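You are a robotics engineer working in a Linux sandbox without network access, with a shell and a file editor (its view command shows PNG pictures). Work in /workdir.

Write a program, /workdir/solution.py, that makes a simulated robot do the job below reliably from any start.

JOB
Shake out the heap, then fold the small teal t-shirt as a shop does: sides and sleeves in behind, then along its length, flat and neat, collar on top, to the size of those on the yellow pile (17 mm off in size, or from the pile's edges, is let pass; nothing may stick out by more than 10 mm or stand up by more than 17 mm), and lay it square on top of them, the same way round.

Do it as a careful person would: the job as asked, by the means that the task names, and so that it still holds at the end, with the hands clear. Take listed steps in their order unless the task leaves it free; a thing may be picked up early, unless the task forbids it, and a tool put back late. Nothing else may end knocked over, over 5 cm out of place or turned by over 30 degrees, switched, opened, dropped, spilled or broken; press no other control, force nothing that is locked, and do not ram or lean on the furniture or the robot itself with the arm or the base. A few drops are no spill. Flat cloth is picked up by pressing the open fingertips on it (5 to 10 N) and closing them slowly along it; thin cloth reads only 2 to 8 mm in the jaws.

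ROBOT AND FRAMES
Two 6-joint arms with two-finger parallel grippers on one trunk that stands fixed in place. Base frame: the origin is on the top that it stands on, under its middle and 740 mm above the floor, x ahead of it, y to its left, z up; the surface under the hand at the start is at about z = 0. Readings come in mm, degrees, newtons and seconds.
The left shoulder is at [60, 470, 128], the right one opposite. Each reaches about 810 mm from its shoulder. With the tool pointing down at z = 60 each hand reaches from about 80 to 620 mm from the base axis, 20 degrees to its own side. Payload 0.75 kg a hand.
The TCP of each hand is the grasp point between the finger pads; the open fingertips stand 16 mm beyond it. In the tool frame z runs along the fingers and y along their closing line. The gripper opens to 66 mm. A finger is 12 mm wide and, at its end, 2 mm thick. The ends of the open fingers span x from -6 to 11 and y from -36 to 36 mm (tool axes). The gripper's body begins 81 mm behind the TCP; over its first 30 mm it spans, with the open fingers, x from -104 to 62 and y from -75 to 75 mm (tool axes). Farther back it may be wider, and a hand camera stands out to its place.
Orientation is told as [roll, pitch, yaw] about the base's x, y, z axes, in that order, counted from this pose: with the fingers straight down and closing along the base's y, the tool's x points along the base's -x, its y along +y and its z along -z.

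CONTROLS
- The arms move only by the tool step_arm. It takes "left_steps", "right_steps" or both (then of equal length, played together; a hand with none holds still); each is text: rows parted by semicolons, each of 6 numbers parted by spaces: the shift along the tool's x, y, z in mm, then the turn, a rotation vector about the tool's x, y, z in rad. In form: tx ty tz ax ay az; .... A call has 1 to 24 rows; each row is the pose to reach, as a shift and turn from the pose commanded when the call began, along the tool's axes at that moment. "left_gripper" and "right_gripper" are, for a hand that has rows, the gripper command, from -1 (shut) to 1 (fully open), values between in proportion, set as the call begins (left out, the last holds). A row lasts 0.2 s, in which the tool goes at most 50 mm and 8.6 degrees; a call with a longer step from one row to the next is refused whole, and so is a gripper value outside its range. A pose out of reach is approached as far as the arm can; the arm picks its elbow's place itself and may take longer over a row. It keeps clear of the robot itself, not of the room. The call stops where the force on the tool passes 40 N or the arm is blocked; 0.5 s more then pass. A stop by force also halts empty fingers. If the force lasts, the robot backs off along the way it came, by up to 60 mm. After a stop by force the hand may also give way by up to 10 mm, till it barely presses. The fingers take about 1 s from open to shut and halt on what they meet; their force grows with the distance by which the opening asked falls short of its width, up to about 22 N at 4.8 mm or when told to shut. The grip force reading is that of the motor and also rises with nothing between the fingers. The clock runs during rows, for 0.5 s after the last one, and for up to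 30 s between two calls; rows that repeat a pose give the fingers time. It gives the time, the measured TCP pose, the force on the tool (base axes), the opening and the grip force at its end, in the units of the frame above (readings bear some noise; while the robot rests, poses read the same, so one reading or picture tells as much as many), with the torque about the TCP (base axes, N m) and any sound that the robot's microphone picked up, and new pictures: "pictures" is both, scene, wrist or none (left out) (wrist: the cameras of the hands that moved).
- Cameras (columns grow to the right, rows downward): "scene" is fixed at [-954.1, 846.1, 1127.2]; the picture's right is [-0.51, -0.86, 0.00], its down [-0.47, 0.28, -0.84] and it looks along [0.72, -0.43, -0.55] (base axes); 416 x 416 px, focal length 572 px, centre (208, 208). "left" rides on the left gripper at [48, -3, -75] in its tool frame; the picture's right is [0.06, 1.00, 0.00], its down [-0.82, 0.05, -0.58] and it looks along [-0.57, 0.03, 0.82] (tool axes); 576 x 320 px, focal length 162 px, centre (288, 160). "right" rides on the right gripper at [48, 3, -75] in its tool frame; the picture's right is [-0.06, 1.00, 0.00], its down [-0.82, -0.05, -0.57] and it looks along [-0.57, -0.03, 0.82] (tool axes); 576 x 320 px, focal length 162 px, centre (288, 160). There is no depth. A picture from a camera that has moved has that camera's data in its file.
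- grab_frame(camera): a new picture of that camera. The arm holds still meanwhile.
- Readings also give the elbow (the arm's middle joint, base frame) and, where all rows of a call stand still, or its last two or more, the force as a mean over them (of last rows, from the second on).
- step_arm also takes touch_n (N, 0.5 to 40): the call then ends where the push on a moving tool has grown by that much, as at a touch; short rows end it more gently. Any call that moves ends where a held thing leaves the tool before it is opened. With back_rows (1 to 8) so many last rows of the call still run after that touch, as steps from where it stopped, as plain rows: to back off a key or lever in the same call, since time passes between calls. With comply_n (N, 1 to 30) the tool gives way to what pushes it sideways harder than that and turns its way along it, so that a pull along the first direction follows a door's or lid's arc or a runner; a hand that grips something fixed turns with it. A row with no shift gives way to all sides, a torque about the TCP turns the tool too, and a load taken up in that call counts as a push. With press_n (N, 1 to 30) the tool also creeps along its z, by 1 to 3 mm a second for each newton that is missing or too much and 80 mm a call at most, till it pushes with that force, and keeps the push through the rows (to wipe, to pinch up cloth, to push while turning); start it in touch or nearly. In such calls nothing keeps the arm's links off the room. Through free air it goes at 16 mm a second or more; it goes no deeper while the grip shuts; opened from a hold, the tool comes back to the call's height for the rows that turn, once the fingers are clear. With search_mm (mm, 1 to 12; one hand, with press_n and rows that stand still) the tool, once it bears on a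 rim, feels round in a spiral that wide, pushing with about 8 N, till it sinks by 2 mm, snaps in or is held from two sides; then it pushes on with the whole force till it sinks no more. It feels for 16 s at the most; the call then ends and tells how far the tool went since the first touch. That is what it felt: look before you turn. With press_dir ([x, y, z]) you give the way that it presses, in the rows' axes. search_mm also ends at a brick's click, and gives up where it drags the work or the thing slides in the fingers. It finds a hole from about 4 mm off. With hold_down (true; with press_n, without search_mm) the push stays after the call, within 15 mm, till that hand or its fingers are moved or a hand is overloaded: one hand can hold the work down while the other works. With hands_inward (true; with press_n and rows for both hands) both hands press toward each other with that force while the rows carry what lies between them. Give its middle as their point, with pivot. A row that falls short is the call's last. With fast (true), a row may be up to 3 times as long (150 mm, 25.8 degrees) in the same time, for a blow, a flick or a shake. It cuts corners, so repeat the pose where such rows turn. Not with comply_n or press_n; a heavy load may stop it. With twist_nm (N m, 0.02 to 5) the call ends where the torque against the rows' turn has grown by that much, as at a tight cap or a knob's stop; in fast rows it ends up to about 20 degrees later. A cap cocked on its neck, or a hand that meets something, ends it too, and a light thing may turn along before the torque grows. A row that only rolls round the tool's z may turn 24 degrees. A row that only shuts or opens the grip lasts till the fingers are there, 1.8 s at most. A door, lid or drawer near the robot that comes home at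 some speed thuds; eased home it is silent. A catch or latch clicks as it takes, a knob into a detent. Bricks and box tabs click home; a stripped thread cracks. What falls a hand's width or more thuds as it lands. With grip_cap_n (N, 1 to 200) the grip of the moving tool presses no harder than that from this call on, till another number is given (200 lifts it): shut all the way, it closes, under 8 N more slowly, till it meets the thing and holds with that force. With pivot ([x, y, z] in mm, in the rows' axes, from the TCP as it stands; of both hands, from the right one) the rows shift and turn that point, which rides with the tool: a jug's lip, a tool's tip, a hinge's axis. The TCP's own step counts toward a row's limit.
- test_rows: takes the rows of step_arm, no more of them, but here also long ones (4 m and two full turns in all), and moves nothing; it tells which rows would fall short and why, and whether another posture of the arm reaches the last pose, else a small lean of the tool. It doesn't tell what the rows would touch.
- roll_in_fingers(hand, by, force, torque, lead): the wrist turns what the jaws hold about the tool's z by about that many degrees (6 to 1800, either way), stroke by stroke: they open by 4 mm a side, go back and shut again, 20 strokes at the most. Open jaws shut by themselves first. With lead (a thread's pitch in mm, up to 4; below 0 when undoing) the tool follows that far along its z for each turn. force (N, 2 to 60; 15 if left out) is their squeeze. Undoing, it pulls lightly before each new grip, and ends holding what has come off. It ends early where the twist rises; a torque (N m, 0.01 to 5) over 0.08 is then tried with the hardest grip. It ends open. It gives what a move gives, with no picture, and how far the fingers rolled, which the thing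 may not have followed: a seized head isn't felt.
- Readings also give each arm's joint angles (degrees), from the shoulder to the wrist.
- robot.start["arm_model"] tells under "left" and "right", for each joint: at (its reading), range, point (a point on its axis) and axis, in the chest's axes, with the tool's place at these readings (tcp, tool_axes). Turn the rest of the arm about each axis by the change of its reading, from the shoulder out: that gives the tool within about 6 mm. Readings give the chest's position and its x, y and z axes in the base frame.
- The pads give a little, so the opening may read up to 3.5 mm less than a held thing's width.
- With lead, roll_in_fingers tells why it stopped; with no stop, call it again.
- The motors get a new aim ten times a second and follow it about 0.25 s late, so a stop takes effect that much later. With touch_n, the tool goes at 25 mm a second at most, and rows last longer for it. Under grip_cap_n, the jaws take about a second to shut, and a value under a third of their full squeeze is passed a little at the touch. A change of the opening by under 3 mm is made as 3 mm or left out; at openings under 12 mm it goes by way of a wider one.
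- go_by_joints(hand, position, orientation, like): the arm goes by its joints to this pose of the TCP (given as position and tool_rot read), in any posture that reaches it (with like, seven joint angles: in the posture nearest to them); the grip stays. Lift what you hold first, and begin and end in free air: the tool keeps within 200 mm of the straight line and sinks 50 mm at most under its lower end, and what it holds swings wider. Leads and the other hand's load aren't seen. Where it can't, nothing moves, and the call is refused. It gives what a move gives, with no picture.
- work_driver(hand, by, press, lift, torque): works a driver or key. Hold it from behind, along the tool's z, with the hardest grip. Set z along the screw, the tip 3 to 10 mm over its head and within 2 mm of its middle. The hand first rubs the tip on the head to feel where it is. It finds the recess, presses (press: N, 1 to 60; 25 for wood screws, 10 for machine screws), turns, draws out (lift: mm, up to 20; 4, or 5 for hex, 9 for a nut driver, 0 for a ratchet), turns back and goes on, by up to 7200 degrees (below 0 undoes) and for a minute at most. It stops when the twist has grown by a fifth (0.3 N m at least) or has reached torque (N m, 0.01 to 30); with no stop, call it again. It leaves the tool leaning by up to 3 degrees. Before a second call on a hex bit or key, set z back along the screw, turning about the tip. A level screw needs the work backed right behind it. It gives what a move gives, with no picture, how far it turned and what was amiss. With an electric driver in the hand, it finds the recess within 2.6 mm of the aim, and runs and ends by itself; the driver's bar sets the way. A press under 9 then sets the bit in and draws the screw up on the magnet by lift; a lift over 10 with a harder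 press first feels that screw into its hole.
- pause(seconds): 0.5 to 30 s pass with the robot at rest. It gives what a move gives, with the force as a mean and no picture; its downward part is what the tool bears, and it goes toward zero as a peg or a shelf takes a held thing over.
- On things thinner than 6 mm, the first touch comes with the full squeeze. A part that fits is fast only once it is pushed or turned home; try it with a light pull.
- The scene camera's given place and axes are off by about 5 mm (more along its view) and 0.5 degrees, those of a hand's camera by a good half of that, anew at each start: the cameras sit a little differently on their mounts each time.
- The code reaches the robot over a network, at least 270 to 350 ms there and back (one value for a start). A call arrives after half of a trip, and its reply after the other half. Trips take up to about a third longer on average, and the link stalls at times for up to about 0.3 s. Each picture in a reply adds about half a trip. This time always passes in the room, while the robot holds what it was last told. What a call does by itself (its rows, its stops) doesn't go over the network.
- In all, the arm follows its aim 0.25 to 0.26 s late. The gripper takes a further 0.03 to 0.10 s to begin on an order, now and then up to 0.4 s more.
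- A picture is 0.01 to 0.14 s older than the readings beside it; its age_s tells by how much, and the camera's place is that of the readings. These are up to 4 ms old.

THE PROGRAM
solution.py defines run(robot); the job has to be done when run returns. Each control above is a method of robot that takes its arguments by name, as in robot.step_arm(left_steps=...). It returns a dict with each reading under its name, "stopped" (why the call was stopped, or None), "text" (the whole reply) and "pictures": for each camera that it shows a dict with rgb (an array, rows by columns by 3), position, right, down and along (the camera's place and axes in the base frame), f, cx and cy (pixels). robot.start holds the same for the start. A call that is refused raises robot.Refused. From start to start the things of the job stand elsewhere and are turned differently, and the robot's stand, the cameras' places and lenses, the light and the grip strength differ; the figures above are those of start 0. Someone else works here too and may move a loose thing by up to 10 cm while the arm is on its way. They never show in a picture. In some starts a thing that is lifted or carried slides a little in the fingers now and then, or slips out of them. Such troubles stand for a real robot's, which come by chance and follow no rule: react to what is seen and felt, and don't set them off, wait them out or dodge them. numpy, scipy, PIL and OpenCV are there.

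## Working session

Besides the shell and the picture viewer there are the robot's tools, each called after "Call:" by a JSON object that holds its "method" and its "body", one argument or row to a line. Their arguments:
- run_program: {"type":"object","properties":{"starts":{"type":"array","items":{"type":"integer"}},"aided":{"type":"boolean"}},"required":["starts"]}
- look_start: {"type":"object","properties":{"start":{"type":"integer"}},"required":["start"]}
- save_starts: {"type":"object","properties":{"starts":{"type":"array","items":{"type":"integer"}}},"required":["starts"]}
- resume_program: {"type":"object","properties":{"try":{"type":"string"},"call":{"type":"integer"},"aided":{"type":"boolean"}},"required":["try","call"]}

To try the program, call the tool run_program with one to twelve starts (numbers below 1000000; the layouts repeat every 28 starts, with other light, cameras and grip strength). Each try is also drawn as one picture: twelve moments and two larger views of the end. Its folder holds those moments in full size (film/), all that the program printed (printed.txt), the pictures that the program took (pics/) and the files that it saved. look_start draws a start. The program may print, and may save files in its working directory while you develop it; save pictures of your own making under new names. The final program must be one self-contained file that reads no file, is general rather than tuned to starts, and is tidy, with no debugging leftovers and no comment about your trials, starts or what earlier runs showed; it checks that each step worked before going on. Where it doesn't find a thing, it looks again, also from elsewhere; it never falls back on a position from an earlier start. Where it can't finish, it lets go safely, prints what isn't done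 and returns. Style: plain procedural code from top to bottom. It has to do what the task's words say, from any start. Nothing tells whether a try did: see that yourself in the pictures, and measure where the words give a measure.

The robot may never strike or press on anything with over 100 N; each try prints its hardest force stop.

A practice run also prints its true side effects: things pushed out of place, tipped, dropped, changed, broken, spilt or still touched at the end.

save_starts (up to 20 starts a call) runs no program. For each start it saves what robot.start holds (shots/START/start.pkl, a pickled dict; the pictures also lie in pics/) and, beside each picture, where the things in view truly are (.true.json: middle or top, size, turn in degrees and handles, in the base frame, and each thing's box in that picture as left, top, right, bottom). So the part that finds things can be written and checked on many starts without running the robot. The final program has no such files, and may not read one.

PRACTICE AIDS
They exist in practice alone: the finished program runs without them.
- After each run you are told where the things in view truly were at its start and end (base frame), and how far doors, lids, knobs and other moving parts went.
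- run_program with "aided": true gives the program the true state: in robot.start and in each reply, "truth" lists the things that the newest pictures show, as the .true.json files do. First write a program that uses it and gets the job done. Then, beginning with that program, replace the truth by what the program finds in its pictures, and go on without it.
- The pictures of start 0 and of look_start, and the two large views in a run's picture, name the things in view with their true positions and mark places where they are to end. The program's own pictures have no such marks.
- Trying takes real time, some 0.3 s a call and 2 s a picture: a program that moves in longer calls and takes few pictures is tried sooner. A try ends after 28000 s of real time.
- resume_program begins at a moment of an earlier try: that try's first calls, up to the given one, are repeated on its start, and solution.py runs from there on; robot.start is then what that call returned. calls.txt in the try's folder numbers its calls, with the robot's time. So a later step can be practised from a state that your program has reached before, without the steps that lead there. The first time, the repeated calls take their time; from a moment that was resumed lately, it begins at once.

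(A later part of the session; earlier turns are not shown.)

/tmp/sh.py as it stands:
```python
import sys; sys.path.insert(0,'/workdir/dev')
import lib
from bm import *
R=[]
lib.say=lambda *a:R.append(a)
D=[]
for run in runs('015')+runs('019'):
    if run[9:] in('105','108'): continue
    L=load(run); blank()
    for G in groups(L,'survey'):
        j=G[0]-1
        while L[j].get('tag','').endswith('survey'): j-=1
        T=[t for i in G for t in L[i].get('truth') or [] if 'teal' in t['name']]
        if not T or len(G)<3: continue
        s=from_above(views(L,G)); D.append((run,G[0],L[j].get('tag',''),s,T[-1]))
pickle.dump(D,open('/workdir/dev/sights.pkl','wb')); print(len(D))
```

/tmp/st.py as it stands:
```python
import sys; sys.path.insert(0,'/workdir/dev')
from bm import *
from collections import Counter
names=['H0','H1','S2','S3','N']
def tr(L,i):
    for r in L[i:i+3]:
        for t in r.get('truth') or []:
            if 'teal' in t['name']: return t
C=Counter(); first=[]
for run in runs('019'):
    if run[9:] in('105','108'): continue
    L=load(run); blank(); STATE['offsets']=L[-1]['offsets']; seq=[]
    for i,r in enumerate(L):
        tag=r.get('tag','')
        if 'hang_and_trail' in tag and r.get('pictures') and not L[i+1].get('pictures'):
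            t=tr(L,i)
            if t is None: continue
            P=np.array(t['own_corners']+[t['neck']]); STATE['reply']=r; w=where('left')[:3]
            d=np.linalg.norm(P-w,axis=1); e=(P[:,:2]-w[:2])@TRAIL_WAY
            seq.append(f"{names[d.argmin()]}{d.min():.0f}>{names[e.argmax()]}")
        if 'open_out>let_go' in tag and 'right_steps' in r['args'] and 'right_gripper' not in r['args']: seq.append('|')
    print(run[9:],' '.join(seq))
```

```bash
cd /workdir; cat mk.sh dev/x9.py dev/r2.py dev/dryF.py dev/dryA.py dev/dryZ.py dev/dryall.sh dev/lib.py; cat dev/fake.py; cat dev/oo.py; ls; ls runs 2>/dev/null | tail -30
```

```text
#!/bin/bash
cd /workdir; cat src/[a-y]_*.py "$@" src/z_dev.py > solution.py; python -m py_compile solution.py && wc -l solution.py
def stereo_views():
    for x, y, c in ((-90, 0, Y), (60, 0, Y), (0, -70, X), (0, 70, X)):
        look_from({"right": easy_pose("right", np.r_[STATE["pile"][:2] + [x + 30, y], 210], c)}, grip=1)

def run(robot):
    global V
    n = int("0" + os.getcwd().split("start")[-1]) if "start" in os.getcwd() else 0
    V = dict(order=-1 if n % 3 == 0 else 1)
    begin(robot)
    STATE["cap"], STATE["realcap"] = 400, 5000
    learn_the_room()
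    say("pile", STATE["pile"], "basket", STATE["basket"])
    shirt, place = spread()
    STATE["cap"] = 999
    place = middle_line(shirt, place)
    say("READY", place)
    try:
        shirt = fold_left(fold_right(shirt, place), place)
        stack(fold_length(shirt, place), place)
    except Setback:
        stay(HANDS, pictures="both")
        raise
    pile = STATE["pile"]
    stereo_views()
    pat("right", placed([[70, 70], [70, -70]], pile), toward(pile[2]), PILE_TOP + 20)
    say("patted", *fitted_box(look_at_pile(PILE_TOP + 18)["shirt"], pile))
def stereo_views():
    for x, y, c in ((-90, 30, Y), (60, 0, Y), (0, 90, X)):
        look_from({"right": easy_pose("right", np.r_[STATE["pile"][:2] + [x + 30, y], 210], c)}, grip=1, )
    stay(["right"], pictures="scene")

def run(robot):
    global V
    V = dict(depth=24, width=44, cants=(10, 14, 6), line=10, hem_end=32, end=28, comb=22, top_depth=32, top_width=50, rise=0.27, high=130, stop=-95)
    restore(robot, "025_start129", 154)
    place = np.array([154.7, 140.6, -19.1])
    stack(fold_length(survey((190, 470))["shirt"], place), place)
    stereo_views()
import os
PILE=np.array(eval(os.environ.get("PILE","[185,-220,0]")),float)
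OFF=np.array(eval(os.environ.get("OFF","[0,0,0]")),float)
def learn_the_room():
    STATE["cap"] = 9999
    STATE["pile"] = PILE.copy(); STATE["basket"]=np.array([350,500.,0])
    go({"left": easy_pose("left", [330, 230, 320], Y), "right": PARK["right"]})
CNT={}
def from_above(views,height=0):
    import inspect
    names=[f.function for f in inspect.stack()]
    AX=folding_place()+OFF; SH=np.vstack([HALF_SHIRT,HALF_SHIRT[::-1]*[1,-1]])
    if "look_at_pile" in names: P=placed(box(222,184),PILE)
    elif "fold_length" in names: P=placed(np.clip(SH,[0,-93],[222,93]),AX)
    elif "fold_left" in names:
        CNT["l"]=CNT.get("l",0)+1
        P=placed(np.clip(SH,[0,-93],[999,93]),AX) if CNT["l"]>1 else placed(np.vstack([HALF_SHIRT[:9],[[290,158],[437,93],[437,-93],[22,-93],[0,-52]]]) if V["order"]==1 else [[14,0],[0,52],[22,93],[270,93],[370,158],[437,158],[437,-93],[22,-93],[0,-52]],AX)
    elif "fold_right" in names: P=placed(np.clip(SH,[0,-93],[999,999]),AX)
    else:
        CNT["s"]=CNT.get("s",0)+1
        P=placed(SH,AX+[8,-12,12]) if CNT["s"]==1 else placed(SH,AX)
    m=drawn(P, TABLE)>0
    return {"shirt":m,"footprint":m,"pile":m,"print":m&False}
import os
PILE=np.array(eval(os.environ.get("PILE","[185,-220,0]")),float)
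def learn_the_room():
    STATE["cap"] = 9999
    STATE["pile"] = PILE.copy(); STATE["basket"]=np.array([380,410.,0])
    go({"left": easy_pose("left", [330, 230, 320], Y), "right": PARK["right"]})
    AX=folding_place(); SH=np.vstack([HALF_SHIRT,HALF_SHIRT[::-1]*[1,-1]])
    SEQ[:]=[box(190,130)+[125,140], placed(box(300,80),np.array([320,100,-46])), placed(box(300,80),np.array([320,100,-46])),
     placed(np.minimum(SH,[320,999]),np.array(eval(os.environ.get("P1","[400,230,-42]")))), placed(np.maximum(SH,[120,-999]),np.array([680,80,180])),
     placed(box(200,316),np.array([300,90,-80])), placed(SH,AX+[-15,0,7]), placed(SH,AX),
     placed(np.clip(SH,[0,-94],[999,999]),AX),placed(np.clip(SH,[0,-94],[999,999]),AX),
     placed(np.clip(SH,[0,-94],[999,94]),AX), placed(np.clip(SH,[0,-94],[222,94]),AX), placed(box(229,189),PILE), placed(box(229,189),PILE)]
SEQ=[]

def from_above(views,height=0):
    m=drawn(SEQ.pop(0), TABLE)>0
    return {"shirt":m,"footprint":m,"pile":m,"print":m&False}
import os
PILE=np.array(eval(os.environ.get("PILE","[185,-220,0]")),float)
def restore(robot,*a):
    begin(robot)
    STATE["pile"] = PILE.copy(); STATE["basket"]=np.array([350,500.,0])
    go({"left": easy_pose("left", [330, 230, 320], Y), "right": PARK["right"]})
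def from_above(views,height=0):
    import inspect
    names=[f.function for f in inspect.stack()]
    AX=folding_place()+[10,0,0]; SH=np.vstack([HALF_SHIRT,HALF_SHIRT[::-1]*[1,-1]])
    if "look_at_pile" in names: P=placed(box(222,184),PILE)
    elif "fold_length" in names: P=placed(box(222,184)+[326,0],AX)
    else: P=placed(np.clip(SH,[0,-90],[999,90]),AX)
    m=drawn(P, TABLE)>0
    return {"shirt":m,"footprint":m,"pile":m,"print":m&False}
cd /workdir; rm -rf /tmp/dry; mkdir -p /tmp/dry
python -c "
import numpy as np
for p in np.load('dev/piles.npy').round().astype(int).tolist()[::${2:-1}]: print(str(p).replace(' ',''))" | OMP_NUM_THREADS=1 xargs -P 2 -I{} sh -c 'PILE={} python dev/fake.py 015_start1 0 > "/tmp/dry/o_{}.txt" 2>&1'
for f in /tmp/dry/o_*.txt; do echo "$(basename "$f") $(grep READY "$f") $(grep -h '!!' "$f" | sed 's/ t=.*!!gaps/ /; s/^\[[0-9]*\] //; s/.*>\([a-z_]*>[a-z_]*\)/\1/' | tr '\n' ';' | cut -c1-${1:-200}) $(grep -h 'Error\|Unfinished\|Setback' "$f" | tail -1)"; done
import sys, glob, pickle, time, numpy as np, cv2
sys.path.insert(0,'/workdir/dev')
from mont import mont
np.set_printoptions(suppress=True,linewidth=170,precision=1)
for _f in sorted(glob.glob('/workdir/src/[a-y]_*.py')): exec(compile(open(_f).read(),_f,'exec'))
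say=lambda *a:None
def load(run): return pickle.load(open(f'/workdir/runs/{run}/log.pkl','rb'))
def blank():
    STATE.update(command={}, pose={h: np.zeros(6) for h in HANDS}, offsets={h: np.zeros(6) for h in HANDS}, mount={h: np.zeros(6) for h in HANDS})
def things(L):
    d={}
    for r in L:
        for t in r.get('truth',[]): d[t['name']+(str(int(t['centre'][2])//28) if 'yellow' in t['name'] else '')]=t
    return d
def bgr(v): return np.ascontiguousarray(v['rgb'][...,::-1])
def views(L, idx, hands=HANDS):
    out=[]
    for i in idx:
        r=L[i]
        if 'offsets' in r: STATE['offsets']=dict(r['offsets']); STATE['mount']=dict(r['mount'])
        out+=[view_of(h,r) for h in hands if h in (r.get('pictures') or {})]
    return out
def mosaic(V, z=4, lo=(-60,-400), hi=(700,480), cell=1.5, each=False):
    P=grid(lo,hi,cell); X3=raised(P,z); acc=0; W=0; outs=[]
    for v in V:
        px=project(v,X3); im=np.stack([sample(v['rgb'][...,k],px) for k in(2,1,0)],-1)
        d=X3-v['eye']; dist=np.linalg.norm(d,axis=-1)
        w=(sample(~grown(v['dark'],9),px)>.99)*((-d[...,2]/dist)**2/dist*300)**8
        acc=acc+im*w[...,None]; W=W+w; outs.append(im)
    def fin(im):
        im=np.ascontiguousarray(np.clip(im*1.4,0,255).astype(np.uint8)[::-1,::-1])
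        for gx in range(0,701,100):
            for gy in range(-400,501,100):
                cv2.circle(im,(int((P[0,-1,1]-gy)/cell),int((P[-1,0,0]-gx)/cell)),1 if gx or gy else 3,(0,0,255),-1)
        return im
    if each: return [fin(o) for o in outs]
    return fin(acc/(W[...,None]+1e-20))
"""Kinematic stand-in to catch code errors and bad postures."""
import sys, pickle, numpy as np, os
def capsules(G,h,q,Q):
    ch,b=G['joints'](h,q,Q); s,e,w=ch[0][0],ch[2][0],ch[3][0]
    P=[(p,35) for p in np.linspace(s,e,8)]+[(p,33) for p in np.linspace(e,w,8)]+[(p,38) for p in np.linspace(w,q-Q[:,2]*100,4)]
    P+=[(q+Q@np.array(v),r) for v,r in (((0,52,-95),25),((0,-52,-95),25),((-80,0,-105),28),((45,0,-90),22),((0,25,-45),20),((0,-25,-45),20),((0,0,0),14))]
    return np.array([p for p,_ in P]),np.array([r for _,r in P])
MAST=(np.vstack([np.linspace([0,0,100],[-160,0,570],16),[[0,0,20],[0,0,60],[-110,0,670]]]),np.r_[[18]*16,50,38,60])
def gap(a,b): return (np.linalg.norm(a[0][:,None]-b[0][None],axis=-1)-a[1][:,None]-b[1][None]).min()
def dry(path, start, verbose=True):
    G={}; exec(compile(open(path).read(),path,'exec'),G)
    from scipy.spatial.transform import Rotation as Rot
    class Refused(Exception): pass
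    class Fake:
        def __init__(s): s.start=start; s.r=dict(start); s.Refused=Refused
        def step_arm(s,**kw):
            r=s.r=dict(s.r); r['stopped']=None
            for k in list(r):
                if 'out of reach' in k: del r[k]
            T={}
            for h in G['HANDS']:
                p,R=G['reading'](h,r); T[h]=[(p,R)]
                if h+'_steps' not in kw: continue
                rows=[np.array(x.split(),float) for x in kw[h+'_steps'].split(';')]
                T[h]=[(p+R@v[:3],R@Rot.from_rotvec(v[3:]).as_matrix()) for v in rows]; q,Q=T[h][-1]
                r[h+'_position']=q.round(1).tolist(); r[h+'_tool_rot']=Rot.from_matrix(Q@G['DOWN']).as_euler('xyz',degrees=True).round(2).tolist()
                if h+'_gripper' in kw: r[h+'_opening']=max(3.0,(kw[h+'_gripper']+1)*33)
            W={}
            for i in range(len(rows)):
                C={}
                for h in G['HANDS']:
                    q,Q=T[h][min(i,len(T[h])-1)]; C[h]=c=capsules(G,h,q,Q)
                    ch,b=G['joints'](h,q,Q); d=np.linalg.norm(ch[3][0]-ch[0][0]); off=abs(ch[1][1]@Q[:,2])
                    if d>598 or d<170 or b>124 or (b<17 and off>0.03): W[h+' reach']=(q.round(),round(d),round(b),round(off,2))
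                    if gap(c,MAST)<20: W[h+' mast']=(q.round(),round(gap(c,MAST)))
                    if h=='right' and ch[2][0][1]<-505 and (ch[2][0]-ch[0][0])[:2]@G['unit']((ch[3][0]-ch[0][0])[:2])<-48: W['elbow']=(q.round(),ch[2][0].round())
                    if (c[0][:,1]-c[1]).min()<-570: W[h+' wall']=(q.round(),round((c[0][:,1]-c[1]).min()))
                    if (c[0][8:-1,2]-c[1][8:-1]).min()<3: W[h+' table']=(q.round(),round((c[0][8:-1,2]-c[1][8:-1]).min()))
                if gap(*C.values())<15: W['arms']=(q.round(),round(gap(*C.values())))
            if W: G['say']('   !!',W)
            r['t']+=0.8+0.2*len(rows)
            return r
        def grab_frame(s,**kw): return s.r
        def pause(s,**kw): return s.r
    d='/tmp/dry/%d'%os.getpid(); os.makedirs(d,exist_ok=True); os.chdir(d); open('trace.txt','w')
    G['run'](Fake())
    if verbose: print('\n'.join(l[:190] for l in open('trace.txt').read().split('\n') if not l.startswith('      T')))
if __name__=='__main__':
    L=pickle.load(open(f'/workdir/runs/{sys.argv[1]}/log.pkl','rb'))
    dry('/workdir/solution.py',L[int(sys.argv[2])],len(sys.argv)<4)
"""oo.py NNN TAG: mosaics of the surveys that follow a step"""
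from bm import *
ims=[];lab=[]
for run in runs(sys.argv[1]):
    L=load(run); blank()
    for g in groups(L,'spread>survey'):
        if sys.argv[2] in L[g[0]-1]['tag']:
            im=mosaic(views(L,g),lo=(60,-200),hi=(640,380),cell=float(sys.argv[3]) if len(sys.argv)>3 else 2.2)
            t=[x for x in L[g[-1]].get('truth') or [] if 'teal' in x['name']]
            c=580/im.shape[0]
            if t:
                for p,k in zip(t[0]['own_corners']+[t[0]['neck']],'hhssn'): cv2.putText(im,k,(int((380-p[1])/c)-4,int((640-p[0])/c)+4),0,0.5,(0,0,255),2)
            nxt=L[g[-1]+1]['tag'].split('>') if g[-1]+1<len(L) else ['']
            ims.append(im); lab.append(run[9:]+' %d '%g[0]+''.join(x[-4:] for x in nxt if x in('open_out','lay_by_hem','lay_by_shoulders','fold_right')))
mont(ims,int(sys.argv[4]) if len(sys.argv)>4 else 7,'/workdir/v/a.png',1.0,lab)
__pycache__
dev
mk.sh
pics
runs
shots
solution.py
src
start0
v
020_start116
020_start117
020_start118
020_start119
020_start120
020_start121
020_start122
020_start123
021_start123
022_start123
023_start123
024_start123
025_start124
025_start125
025_start126
025_start127
025_start128
025_start129
025_start130
025_start131
025_start132
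025_start133
025_start134
025_start135
026_start129
027_start135
028_start129
029_start129
030_start129
031_start129
```

```bash
cd /workdir; cat dev/bm.py | head -40; cd dev; python oo.py 025 open_out 2.0 6; cd ..; grep -h "READY\|SETBACK\|CAP\|MISSED" runs/025_*/trace.txt | head -60
```

```text
"""bm.py RUN TAG NTH : mosaics of the NTH group of pictures with TAG over a batch"""
from lib import *
import os
def groups(L,tag):
    idx=[i for i,r in enumerate(L) if r.get('tag','').endswith(tag) and r.get('pictures')]
    G=[]
    for i in idx:
        if G and all(L[j].get("tag","").endswith(tag) for j in range(G[-1][-1],i)): G[-1].append(i)
        else: G.append([i])
    return G
def runs(n): return sorted([os.path.basename(d) for d in glob.glob(f'/workdir/runs/{n}_start*') if os.path.exists(d+'/log.pkl')],key=lambda s:int(s.split('start')[1]))
if __name__=='__main__':
    n,tag,k=sys.argv[1],sys.argv[2],int(sys.argv[3]); ims=[];lab=[]
    box_=eval(sys.argv[4]) if len(sys.argv)>4 else ((30,-230),(630,380),1.6,4)
    for run in runs(n):
        L=load(run); blank(); G=groups(L,tag)
        if len(G)<=k or len(G)<-k: continue
        ims.append(mosaic(views(L,G[k]),lo=box_[0],hi=box_[1],cell=box_[2])); lab.append(run[9:]+' '+str(G[k]))
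    mont(ims,box_[3],'/workdir/v/a.png',1.0,lab)
SETBACK the cloth slipped from a hand
CAP
SETBACK the cloth slipped from a hand
SETBACK the cloth slipped from a hand
CAP
READY [164.4, 194.2, -21.2]
MISSED left right
MISSED right
CAP
READY [166.8, 159.7, -20.3]
READY [154.7, 140.6, -19.1]
READY [162.9, 149.3, -19.1]
MISSED left
READY [154.1, 140.6, -18.7]
MISSED left
MISSED right
CAP
CAP
CAP
READY [159.6, 156.0, -21.2]
```

View /workdir/v/a.png

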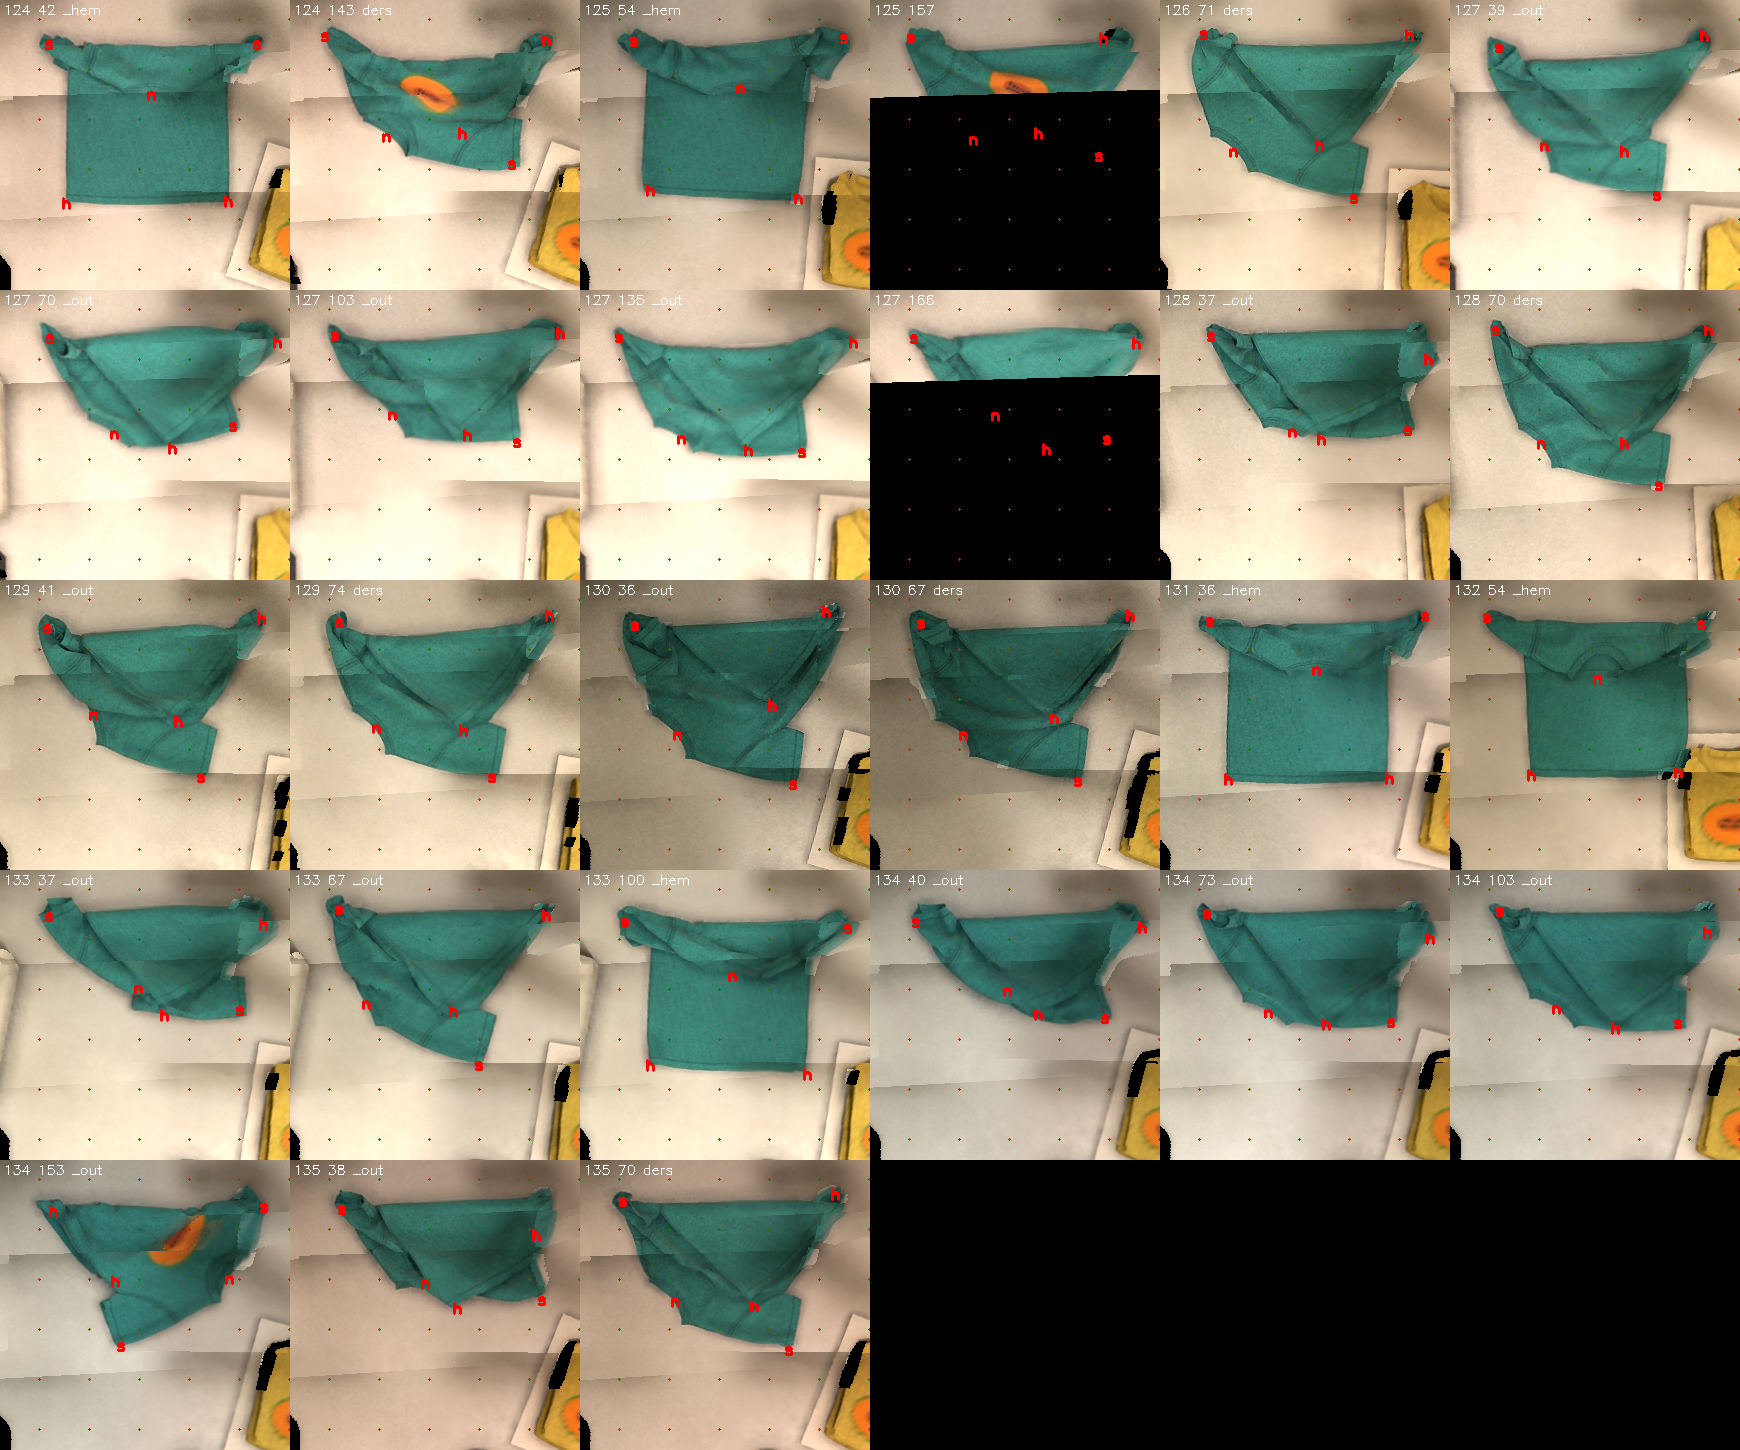

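```bash
cd /workdir/dev; sed -i 's/lo=(60,-200),hi=(640,380)/lo=(60,-200),hi=(680,420)/; s/c=580/c=620/; s/380-p\[1\]/420-p[1]/; s/640-p\[0\]/680-p[0]/' oo.py; python oo.py 025 lay_by 2.1 6; cd ..; for s in 124 125 131 132 133; do echo == $s; grep -v "^ *T" runs/025_start$s/trace.txt | grep -B2 SETBACK | cut -c1-220; done
```

```text
== 124
[106] spread>lay_better>lay_by_hem>pinch>nip t=296.9 real=2255 l:[592, 139, 8, 21, -20, 59] F[11, -4, 10] o1.3 g33 r:[488, -106, 3, 5, 9, -32] F[8, 4, 8] o1.8 g33 
[107] spread>lay_better>lay_by_hem t=299.1 real=2297 l:[522, 157, 90, 9, -9, 68] F[6, -2, 1] o0.0 g26 r:[417, -91, 87, 0, 4, -23] F[4, 5, 2] o1.8 g33 STOP stopped in row 4 (left hand): the held thing left the tool; the c
SETBACK the cloth slipped from a hand
== 125
[17] spread>open_out>hang_and_trail t=53.9 real=518 l:[121, 157, 139, -5, 6, -32] F[0, -1, -4] o1.1 g33 
[18] spread>open_out>hang_and_trail>shake t=57.7 real=815 l:[378, 78, 547, 71, 1, 0] F[0, 0, 0] o0.0 g25 STOP stopped in row 11 (left hand): the held thing left the tool; the commanded pose is now the measured one
SETBACK the cloth slipped from a hand
--
[118] spread>lay_better>lay_by_hem>pinch>nip t=311.7 real=2754 l:[598, 162, 4, 21, -21, 59] F[6, -1, 8] o1.3 g33 r:[495, -87, 3, 5, 9, -30] F[8, 5, 8] o1.9 g33 
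[119] spread>lay_better>lay_by_hem t=314.1 real=2793 l:[526, 171, 87, 9, -10, 69] F[4, -2, 1] o0.0 g25 r:[424, -73, 90, 2, 4, -22] F[5, 4, 0] o1.9 g33 STOP stopped in row 4 (left hand): the held thing left the tool; the 
SETBACK the cloth slipped from a hand
== 131
== 132
== 133
```

View /workdir/v/a.png

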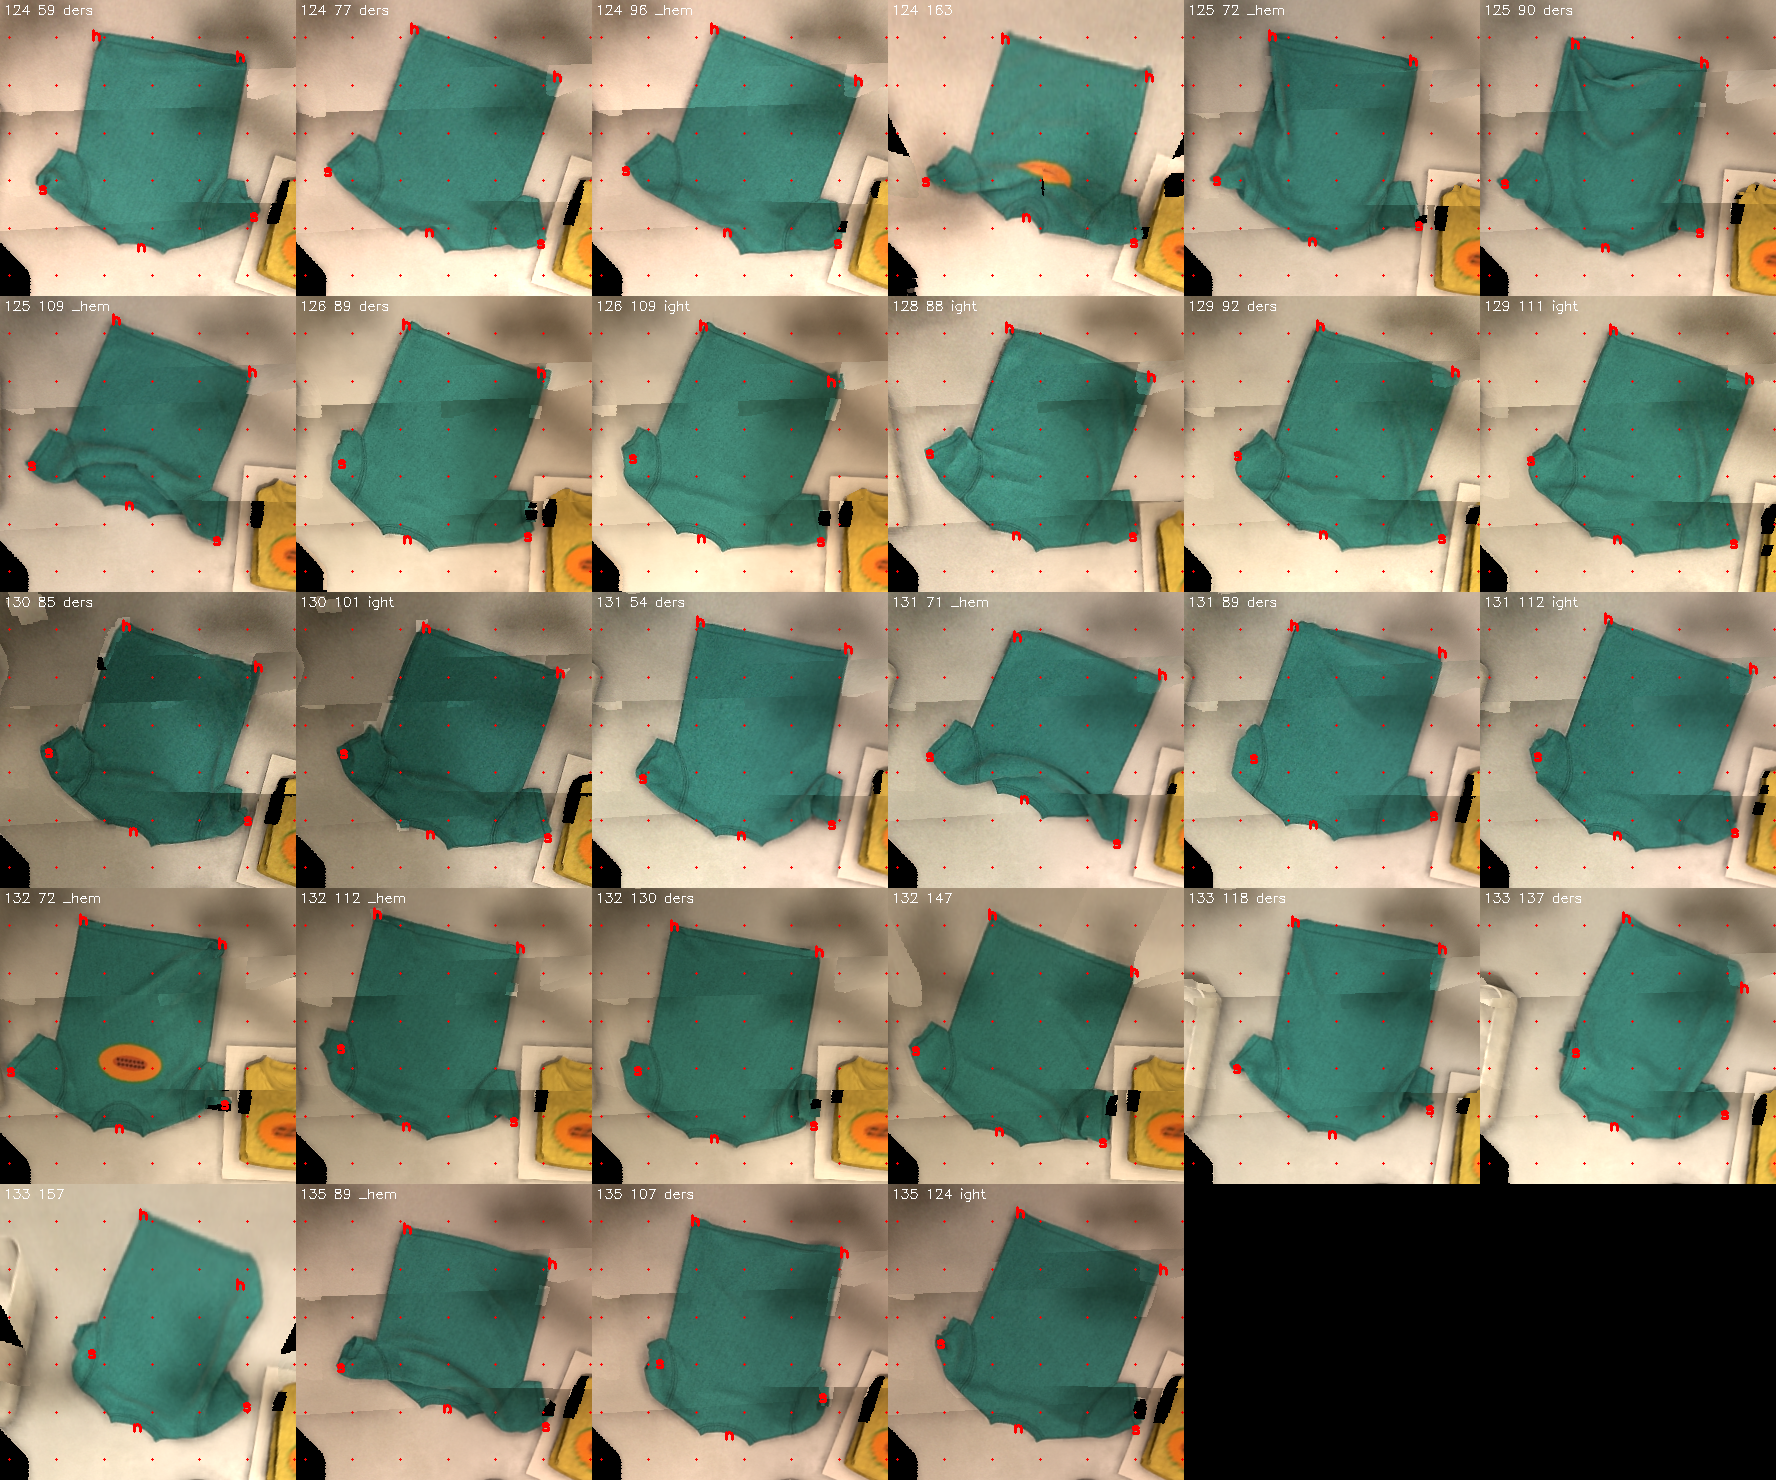

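```bash
cd /workdir/dev; cat st.py; python st.py 025; cd ..; grep -v "^ *T" runs/025_start129/trace.txt | sed -n '/READY/,/fold_length/p' | cut -c1-200
```

```text
"""st.py NNN: the shirt at each survey from READY on, in the shirt's frame"""
from sh import *
def aligned(V,place,z=6,cell=1.35,lo=(-30,-260),hi=(470,260)):
    P=grid(lo,hi,cell); X3=raised(placed(P,place),z); acc=0; W=0
    for v in V:
        px=project(v,X3); im=np.stack([sample(v['rgb'][...,k],px) for k in(2,1,0)],-1)
        d=X3-v['eye']; dist=np.linalg.norm(d,axis=-1)
        w=(sample(~shirt_pixels(v)[2],px)>.99)*((-d[...,2]/dist)**2/dist*300)**8
        acc=acc+im*w[...,None]; W=W+w
    im=np.ascontiguousarray(np.clip(acc/(W[...,None]+1e-20)*1.6,0,255).astype(np.uint8)[::-1,::-1])
    to=lambda p:(int((P[0,-1,1]-p[1])/cell),int((P[-1,0,0]-p[0])/cell))
    for y in(-90,90):
        for x in range(0,441,20): cv2.circle(im,to((x,y)),1,(0,0,255),-1)
    return im,to
if __name__=='__main__':
  ims=[];lab=[]
  for run in runs(sys.argv[1]):
    R=[l for l in open(f'../runs/{run}/trace.txt') if l.startswith('READY')]
    if not R: continue
    place=np.array(eval(R[-1][6:])); L=load(run); blank()
    G=[g for g in groups(L,'survey') if 'fold_' in L[g[0]]['tag'] and 'length' not in L[g[0]]['tag']]
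    for g in G[int(sys.argv[2]) if len(sys.argv)>2 else 0:]:
        im,to=aligned(views(L,g),place,lo=(-30,-140),hi=(470,260 if g is not G[-1] else 140),cell=1.1)
        for t in L[g[-1]].get('truth') or []:
            if 'teal' in t['name']:
                for p in t['own_corners']: q=to(local(p[:2],place)); cv2.circle(im,q,3,(0,255,255),-1); cv2.putText(im,'%d'%p[2],(q[0]+4,q[1]),0,0.4,(0,255,255),1)
        ims.append(cv2.copyMakeBorder(im,0,0,364-im.shape[1],0,cv2.BORDER_CONSTANT) if len(sys.argv)<3 else im); lab.append(run[9:]+' %d'%g[0])
  mont(ims,int(sys.argv[3]) if len(sys.argv)>3 else 6,'/workdir/v/a.png',1.0,lab)
READY [154.7, 140.6, -19.1]
[114] fold_right>turn_over>pinch t=314.8 real=2621 l:[209, -96, 125, 16, 26, -68] F[0, 11, -2] o37.7 g0 r:[486, -137, 129, 5, 3, 57] F[-10, -7, -2] o38.0 g0 
[115] fold_right>turn_over>pinch>nip t=316.9 real=2625 l:[213, -109, 26, 13, 26, -69] F[-1, 11, 1] o37.7 g0 r:[483, -148, 36, 5, 3, 57] F[2, 2, 3] o38.0 g0 
[116] fold_right>turn_over>pinch>nip t=318.4 real=2632 l:[215, -115, 7, 8, 27, -71] F[-1, 14, 3] o37.8 g0 r:[483, -149, 7, 5, 3, 57] F[1, 1, 2] o38.0 g0 
[117] fold_right>turn_over>pinch>nip t=320.0 real=2651 l:[215, -114, 6, 9, 27, -71] F[0, -2, 6] o37.4 g0 r:[483, -148, 5, 5, 3, 57] F[-10, -8, 11] o38.7 g2 
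[118] fold_right>turn_over>pinch>nip t=321.6 real=2667 l:[215, -107, 7, 9, 27, -70] F[1, -14, 10] o37.4 g0 r:[484, -147, 5, 5, 3, 57] F[-10, -9, 8] o38.7 g2 
[119] fold_right>turn_over>pinch>nip t=323.8 real=2700 l:[217, -88, 7, 9, 27, -71] F[2, -12, 9] o2.3 g33 r:[495, -128, 6, 6, 3, 57] F[-5, -4, 8] o2.2 g33 
[120] fold_right>turn_over t=328.2 real=2768 l:[284, 103, 32, 7, -29, -2] F[0, -1, 2] o2.1 g33 r:[522, -40, 16, 17, -14, 60] F[-8, -10, 2] o2.1 g34 
[121] fold_right>turn_over>settle t=329.5 real=2785 l:[284, 103, 29, 7, -29, -2] F[0, 1, 2] o2.1 g32 r:[522, -39, 16, 18, -14, 60] F[-4, -6, 2] o2.1 g33 
[122] fold_right>turn_over>settle t=330.9 real=2802 l:[283, 104, 28, 7, -29, -2] F[-3, 3, 1] o2.1 g32 r:[521, -40, 16, 17, -14, 60] F[-2, -4, 1] o2.1 g33 
[123] fold_right>turn_over>let_go t=332.9 real=2828 l:[283, 103, 28, 6, -29, -2] F[-1, 0, 1] o22.1 g0 r:[521, -39, 16, 17, -14, 60] F[4, 4, 1] o22.1 g0 
[124] fold_right>turn_over>let_go t=334.3 real=2842 l:[299, 122, 31, 4, -30, 2] F[-2, 1, -4] o22.1 g0 r:[526, -16, 27, 22, -14, 60] F[-7, -9, 0] o22.1 g0 
[125] fold_right>turn_over>let_go t=335.8 real=2853 l:[300, 121, 152, 3, -30, 2] F[0, -1, -4] o22.1 g0 r:[529, -12, 137, 34, -15, 56] F[7, 9, -1] o22.1 g0 
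[126] fold_right>survey t=339.2 real=2857 l:[188, 220, 291, -1, 1, -63] F[1, -1, -3] o65.7 g0 r:[189, -36, 290, 5, -1, 73] F[-2, -8, -6] o66.0 g0 
[127] fold_right>survey t=342.2 real=2862 l:[449, 220, 299, 9, 0, -32] F[-7, 4, -5] o65.7 g0 r:[449, -36, 293, 35, -1, 42] F[-4, -5, -4] o66.0 g0 
crease [-89, -86, -87, -87, -89, -92, -93, -100, -99, -96]
aim 95.4
[128] fold_left>turn_over>pinch t=345.6 real=2867 l:[351, 293, 127, -2, -6, 16] F[6, -4, 0] o37.7 g0 r:[332, -294, 276, 0, 0, 0] F[4, 4, 3] o38.0 g0 
[129] fold_left>turn_over>pinch>nip t=347.5 real=2869 l:[362, 302, 34, -1, -6, 16] F[0, 0, 2] o37.7 g0 
[130] fold_left>turn_over>pinch>nip t=349.1 real=2877 l:[362, 303, 5, -1, -5, 16] F[1, -1, 2] o37.7 g0 
[131] fold_left>turn_over>pinch>nip t=350.6 real=2890 l:[360, 301, 3, -1, -6, 16] F[0, 4, 17] o37.5 g0 
[132] fold_left>turn_over>pinch>nip t=352.2 real=2909 l:[359, 301, 3, -1, -5, 16] F[4, 2, 5] o38.1 g2 
[133] fold_left>turn_over>pinch>nip t=354.3 real=2942 l:[344, 284, 4, -1, -6, 16] F[4, -1, 9] o1.9 g33 
[134] fold_left>turn_over t=358.9 real=3014 l:[276, 84, 27, -29, 10, -69] F[-4, 9, 1] o1.9 g33 
[135] fold_left>turn_over>settle t=360.1 real=3034 l:[276, 81, 28, -29, 10, -69] F[-4, 10, 0] o1.9 g33 
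[136] fold_left>turn_over>let_go t=361.7 real=3057 l:[276, 80, 28, -29, 11, -69] F[-5, 10, 0] o21.9 g0 
[137] fold_left>turn_over>let_go t=363.0 real=3078 l:[280, 58, 38, -26, 10, -70] F[-4, 10, -1] o21.9 g0 
[138] fold_left>turn_over>let_go t=364.5 real=3083 l:[278, 55, 148, -16, 10, -68] F[0, -1, -3] o21.9 g0 
[139] fold_left>survey t=367.3 real=3089 l:[190, 220, 295, 0, 1, -63] F[3, -5, 4] o65.7 g0 r:[188, -39, 290, 5, -1, 73] F[-2, -6, -4] o66.0 g0 
[140] fold_left>survey t=370.2 real=3094 l:[449, 224, 298, 9, 0, -32] F[-8, 5, -7] o65.7 g0 r:[449, -36, 292, 35, -1, 42] F[-1, 0, 2] o66.0 g0 
crease [102, 105, 106, 107, 112, 113, 119, 122, 125, 126]
[141] fold_left>turn_over>pinch t=373.5 real=3099 l:[576, 125, 125, 24, -1, -14] F[-10, 6, -2] o37.7 g0 r:[330, -294, 274, 0, -1, 1] F[5, 4, 3] o38.0 g0 
[142] fold_left>turn_over>pinch>nip t=375.4 real=3101 l:[581, 132, 32, 19, -1, -14] F[-2, 0, 2] o37.7 g0 
[143] fold_left>turn_over>pinch>nip t=377.0 real=3117 l:[584, 132, 6, 19, -1, -14] F[1, -2, 4] o37.7 g0 
[144] fold_left>turn_over>pinch>nip t=378.5 real=3148 l:[585, 131, 5, 19, -1, -14] F[-13, 9, 11] o37.8 g0 
[145] fold_left>turn_over>pinch>nip t=380.2 real=3184 l:[586, 130, 5, 19, -1, -14] F[-9, 8, 5] o38.0 g1 
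[146] fold_left>turn_over>pinch>nip t=381.7 real=3215 l:[586, 125, 5, 19, -1, -14] F[-10, 9, 6] o38.0 g1 
[147] fold_left>turn_over>pinch>nip t=383.8 real=3249 l:[579, 103, 6, 20, -1, -14] F[-8, 8, 8] o3.0 g33 
[148] fold_left>turn_over t=386.2 real=3290 l:[568, 90, 13, 23, 28, -17] F[-9, 9, 2] o2.9 g33 
[149] fold_left>turn_over>settle t=387.5 real=3312 l:[568, 90, 18, 23, 29, -17] F[-8, 10, 1] o2.9 g33 
[150] fold_left>turn_over>let_go t=389.0 real=3332 l:[568, 90, 18, 22, 29, -18] F[-8, 10, 0] o21.9 g0 
[151] fold_left>turn_over>let_go t=390.5 real=3351 l:[559, 65, 12, 26, 30, -17] F[8, -10, -2] o22.0 g0 
[152] fold_left>turn_over>let_go t=392.0 real=3365 l:[561, 63, 129, 35, 30, -12] F[1, -1, -3] o21.9 g0 
[153] fold_left>survey t=394.8 real=3370 l:[452, 219, 282, 7, 0, -32] F[0, 0, -3] o66.0 g0 r:[446, -38, 292, 35, -1, 42] F[-6, -7, -4] o66.0 g0 
[154] fold_left>survey t=397.8 real=3375 l:[191, 220, 293, 0, 0, -63] F[2, -5, 3] o66.0 g0 r:[190, -35, 292, 5, -1, 73] F[-1, -5, -3] o66.0 g0 
crease [102, 105, 106, 105, 108, 107, 106, 105, 99, 90]
crease [-89, -88, -89, -88, -89, -92, -97, -103, -99, -98]
strip [367.7, 75.1, -20.8] [429.8, 201.7]
[155] fold_length>pinch t=403.3 real=3383 l:[572, 68, 120, 33, -25, 46] F[-10, 5, -2] o44.0 g0 r:[528, -66, 121, 23, 11, -18] F[-9, -7, -2] o44.0 g0 
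```

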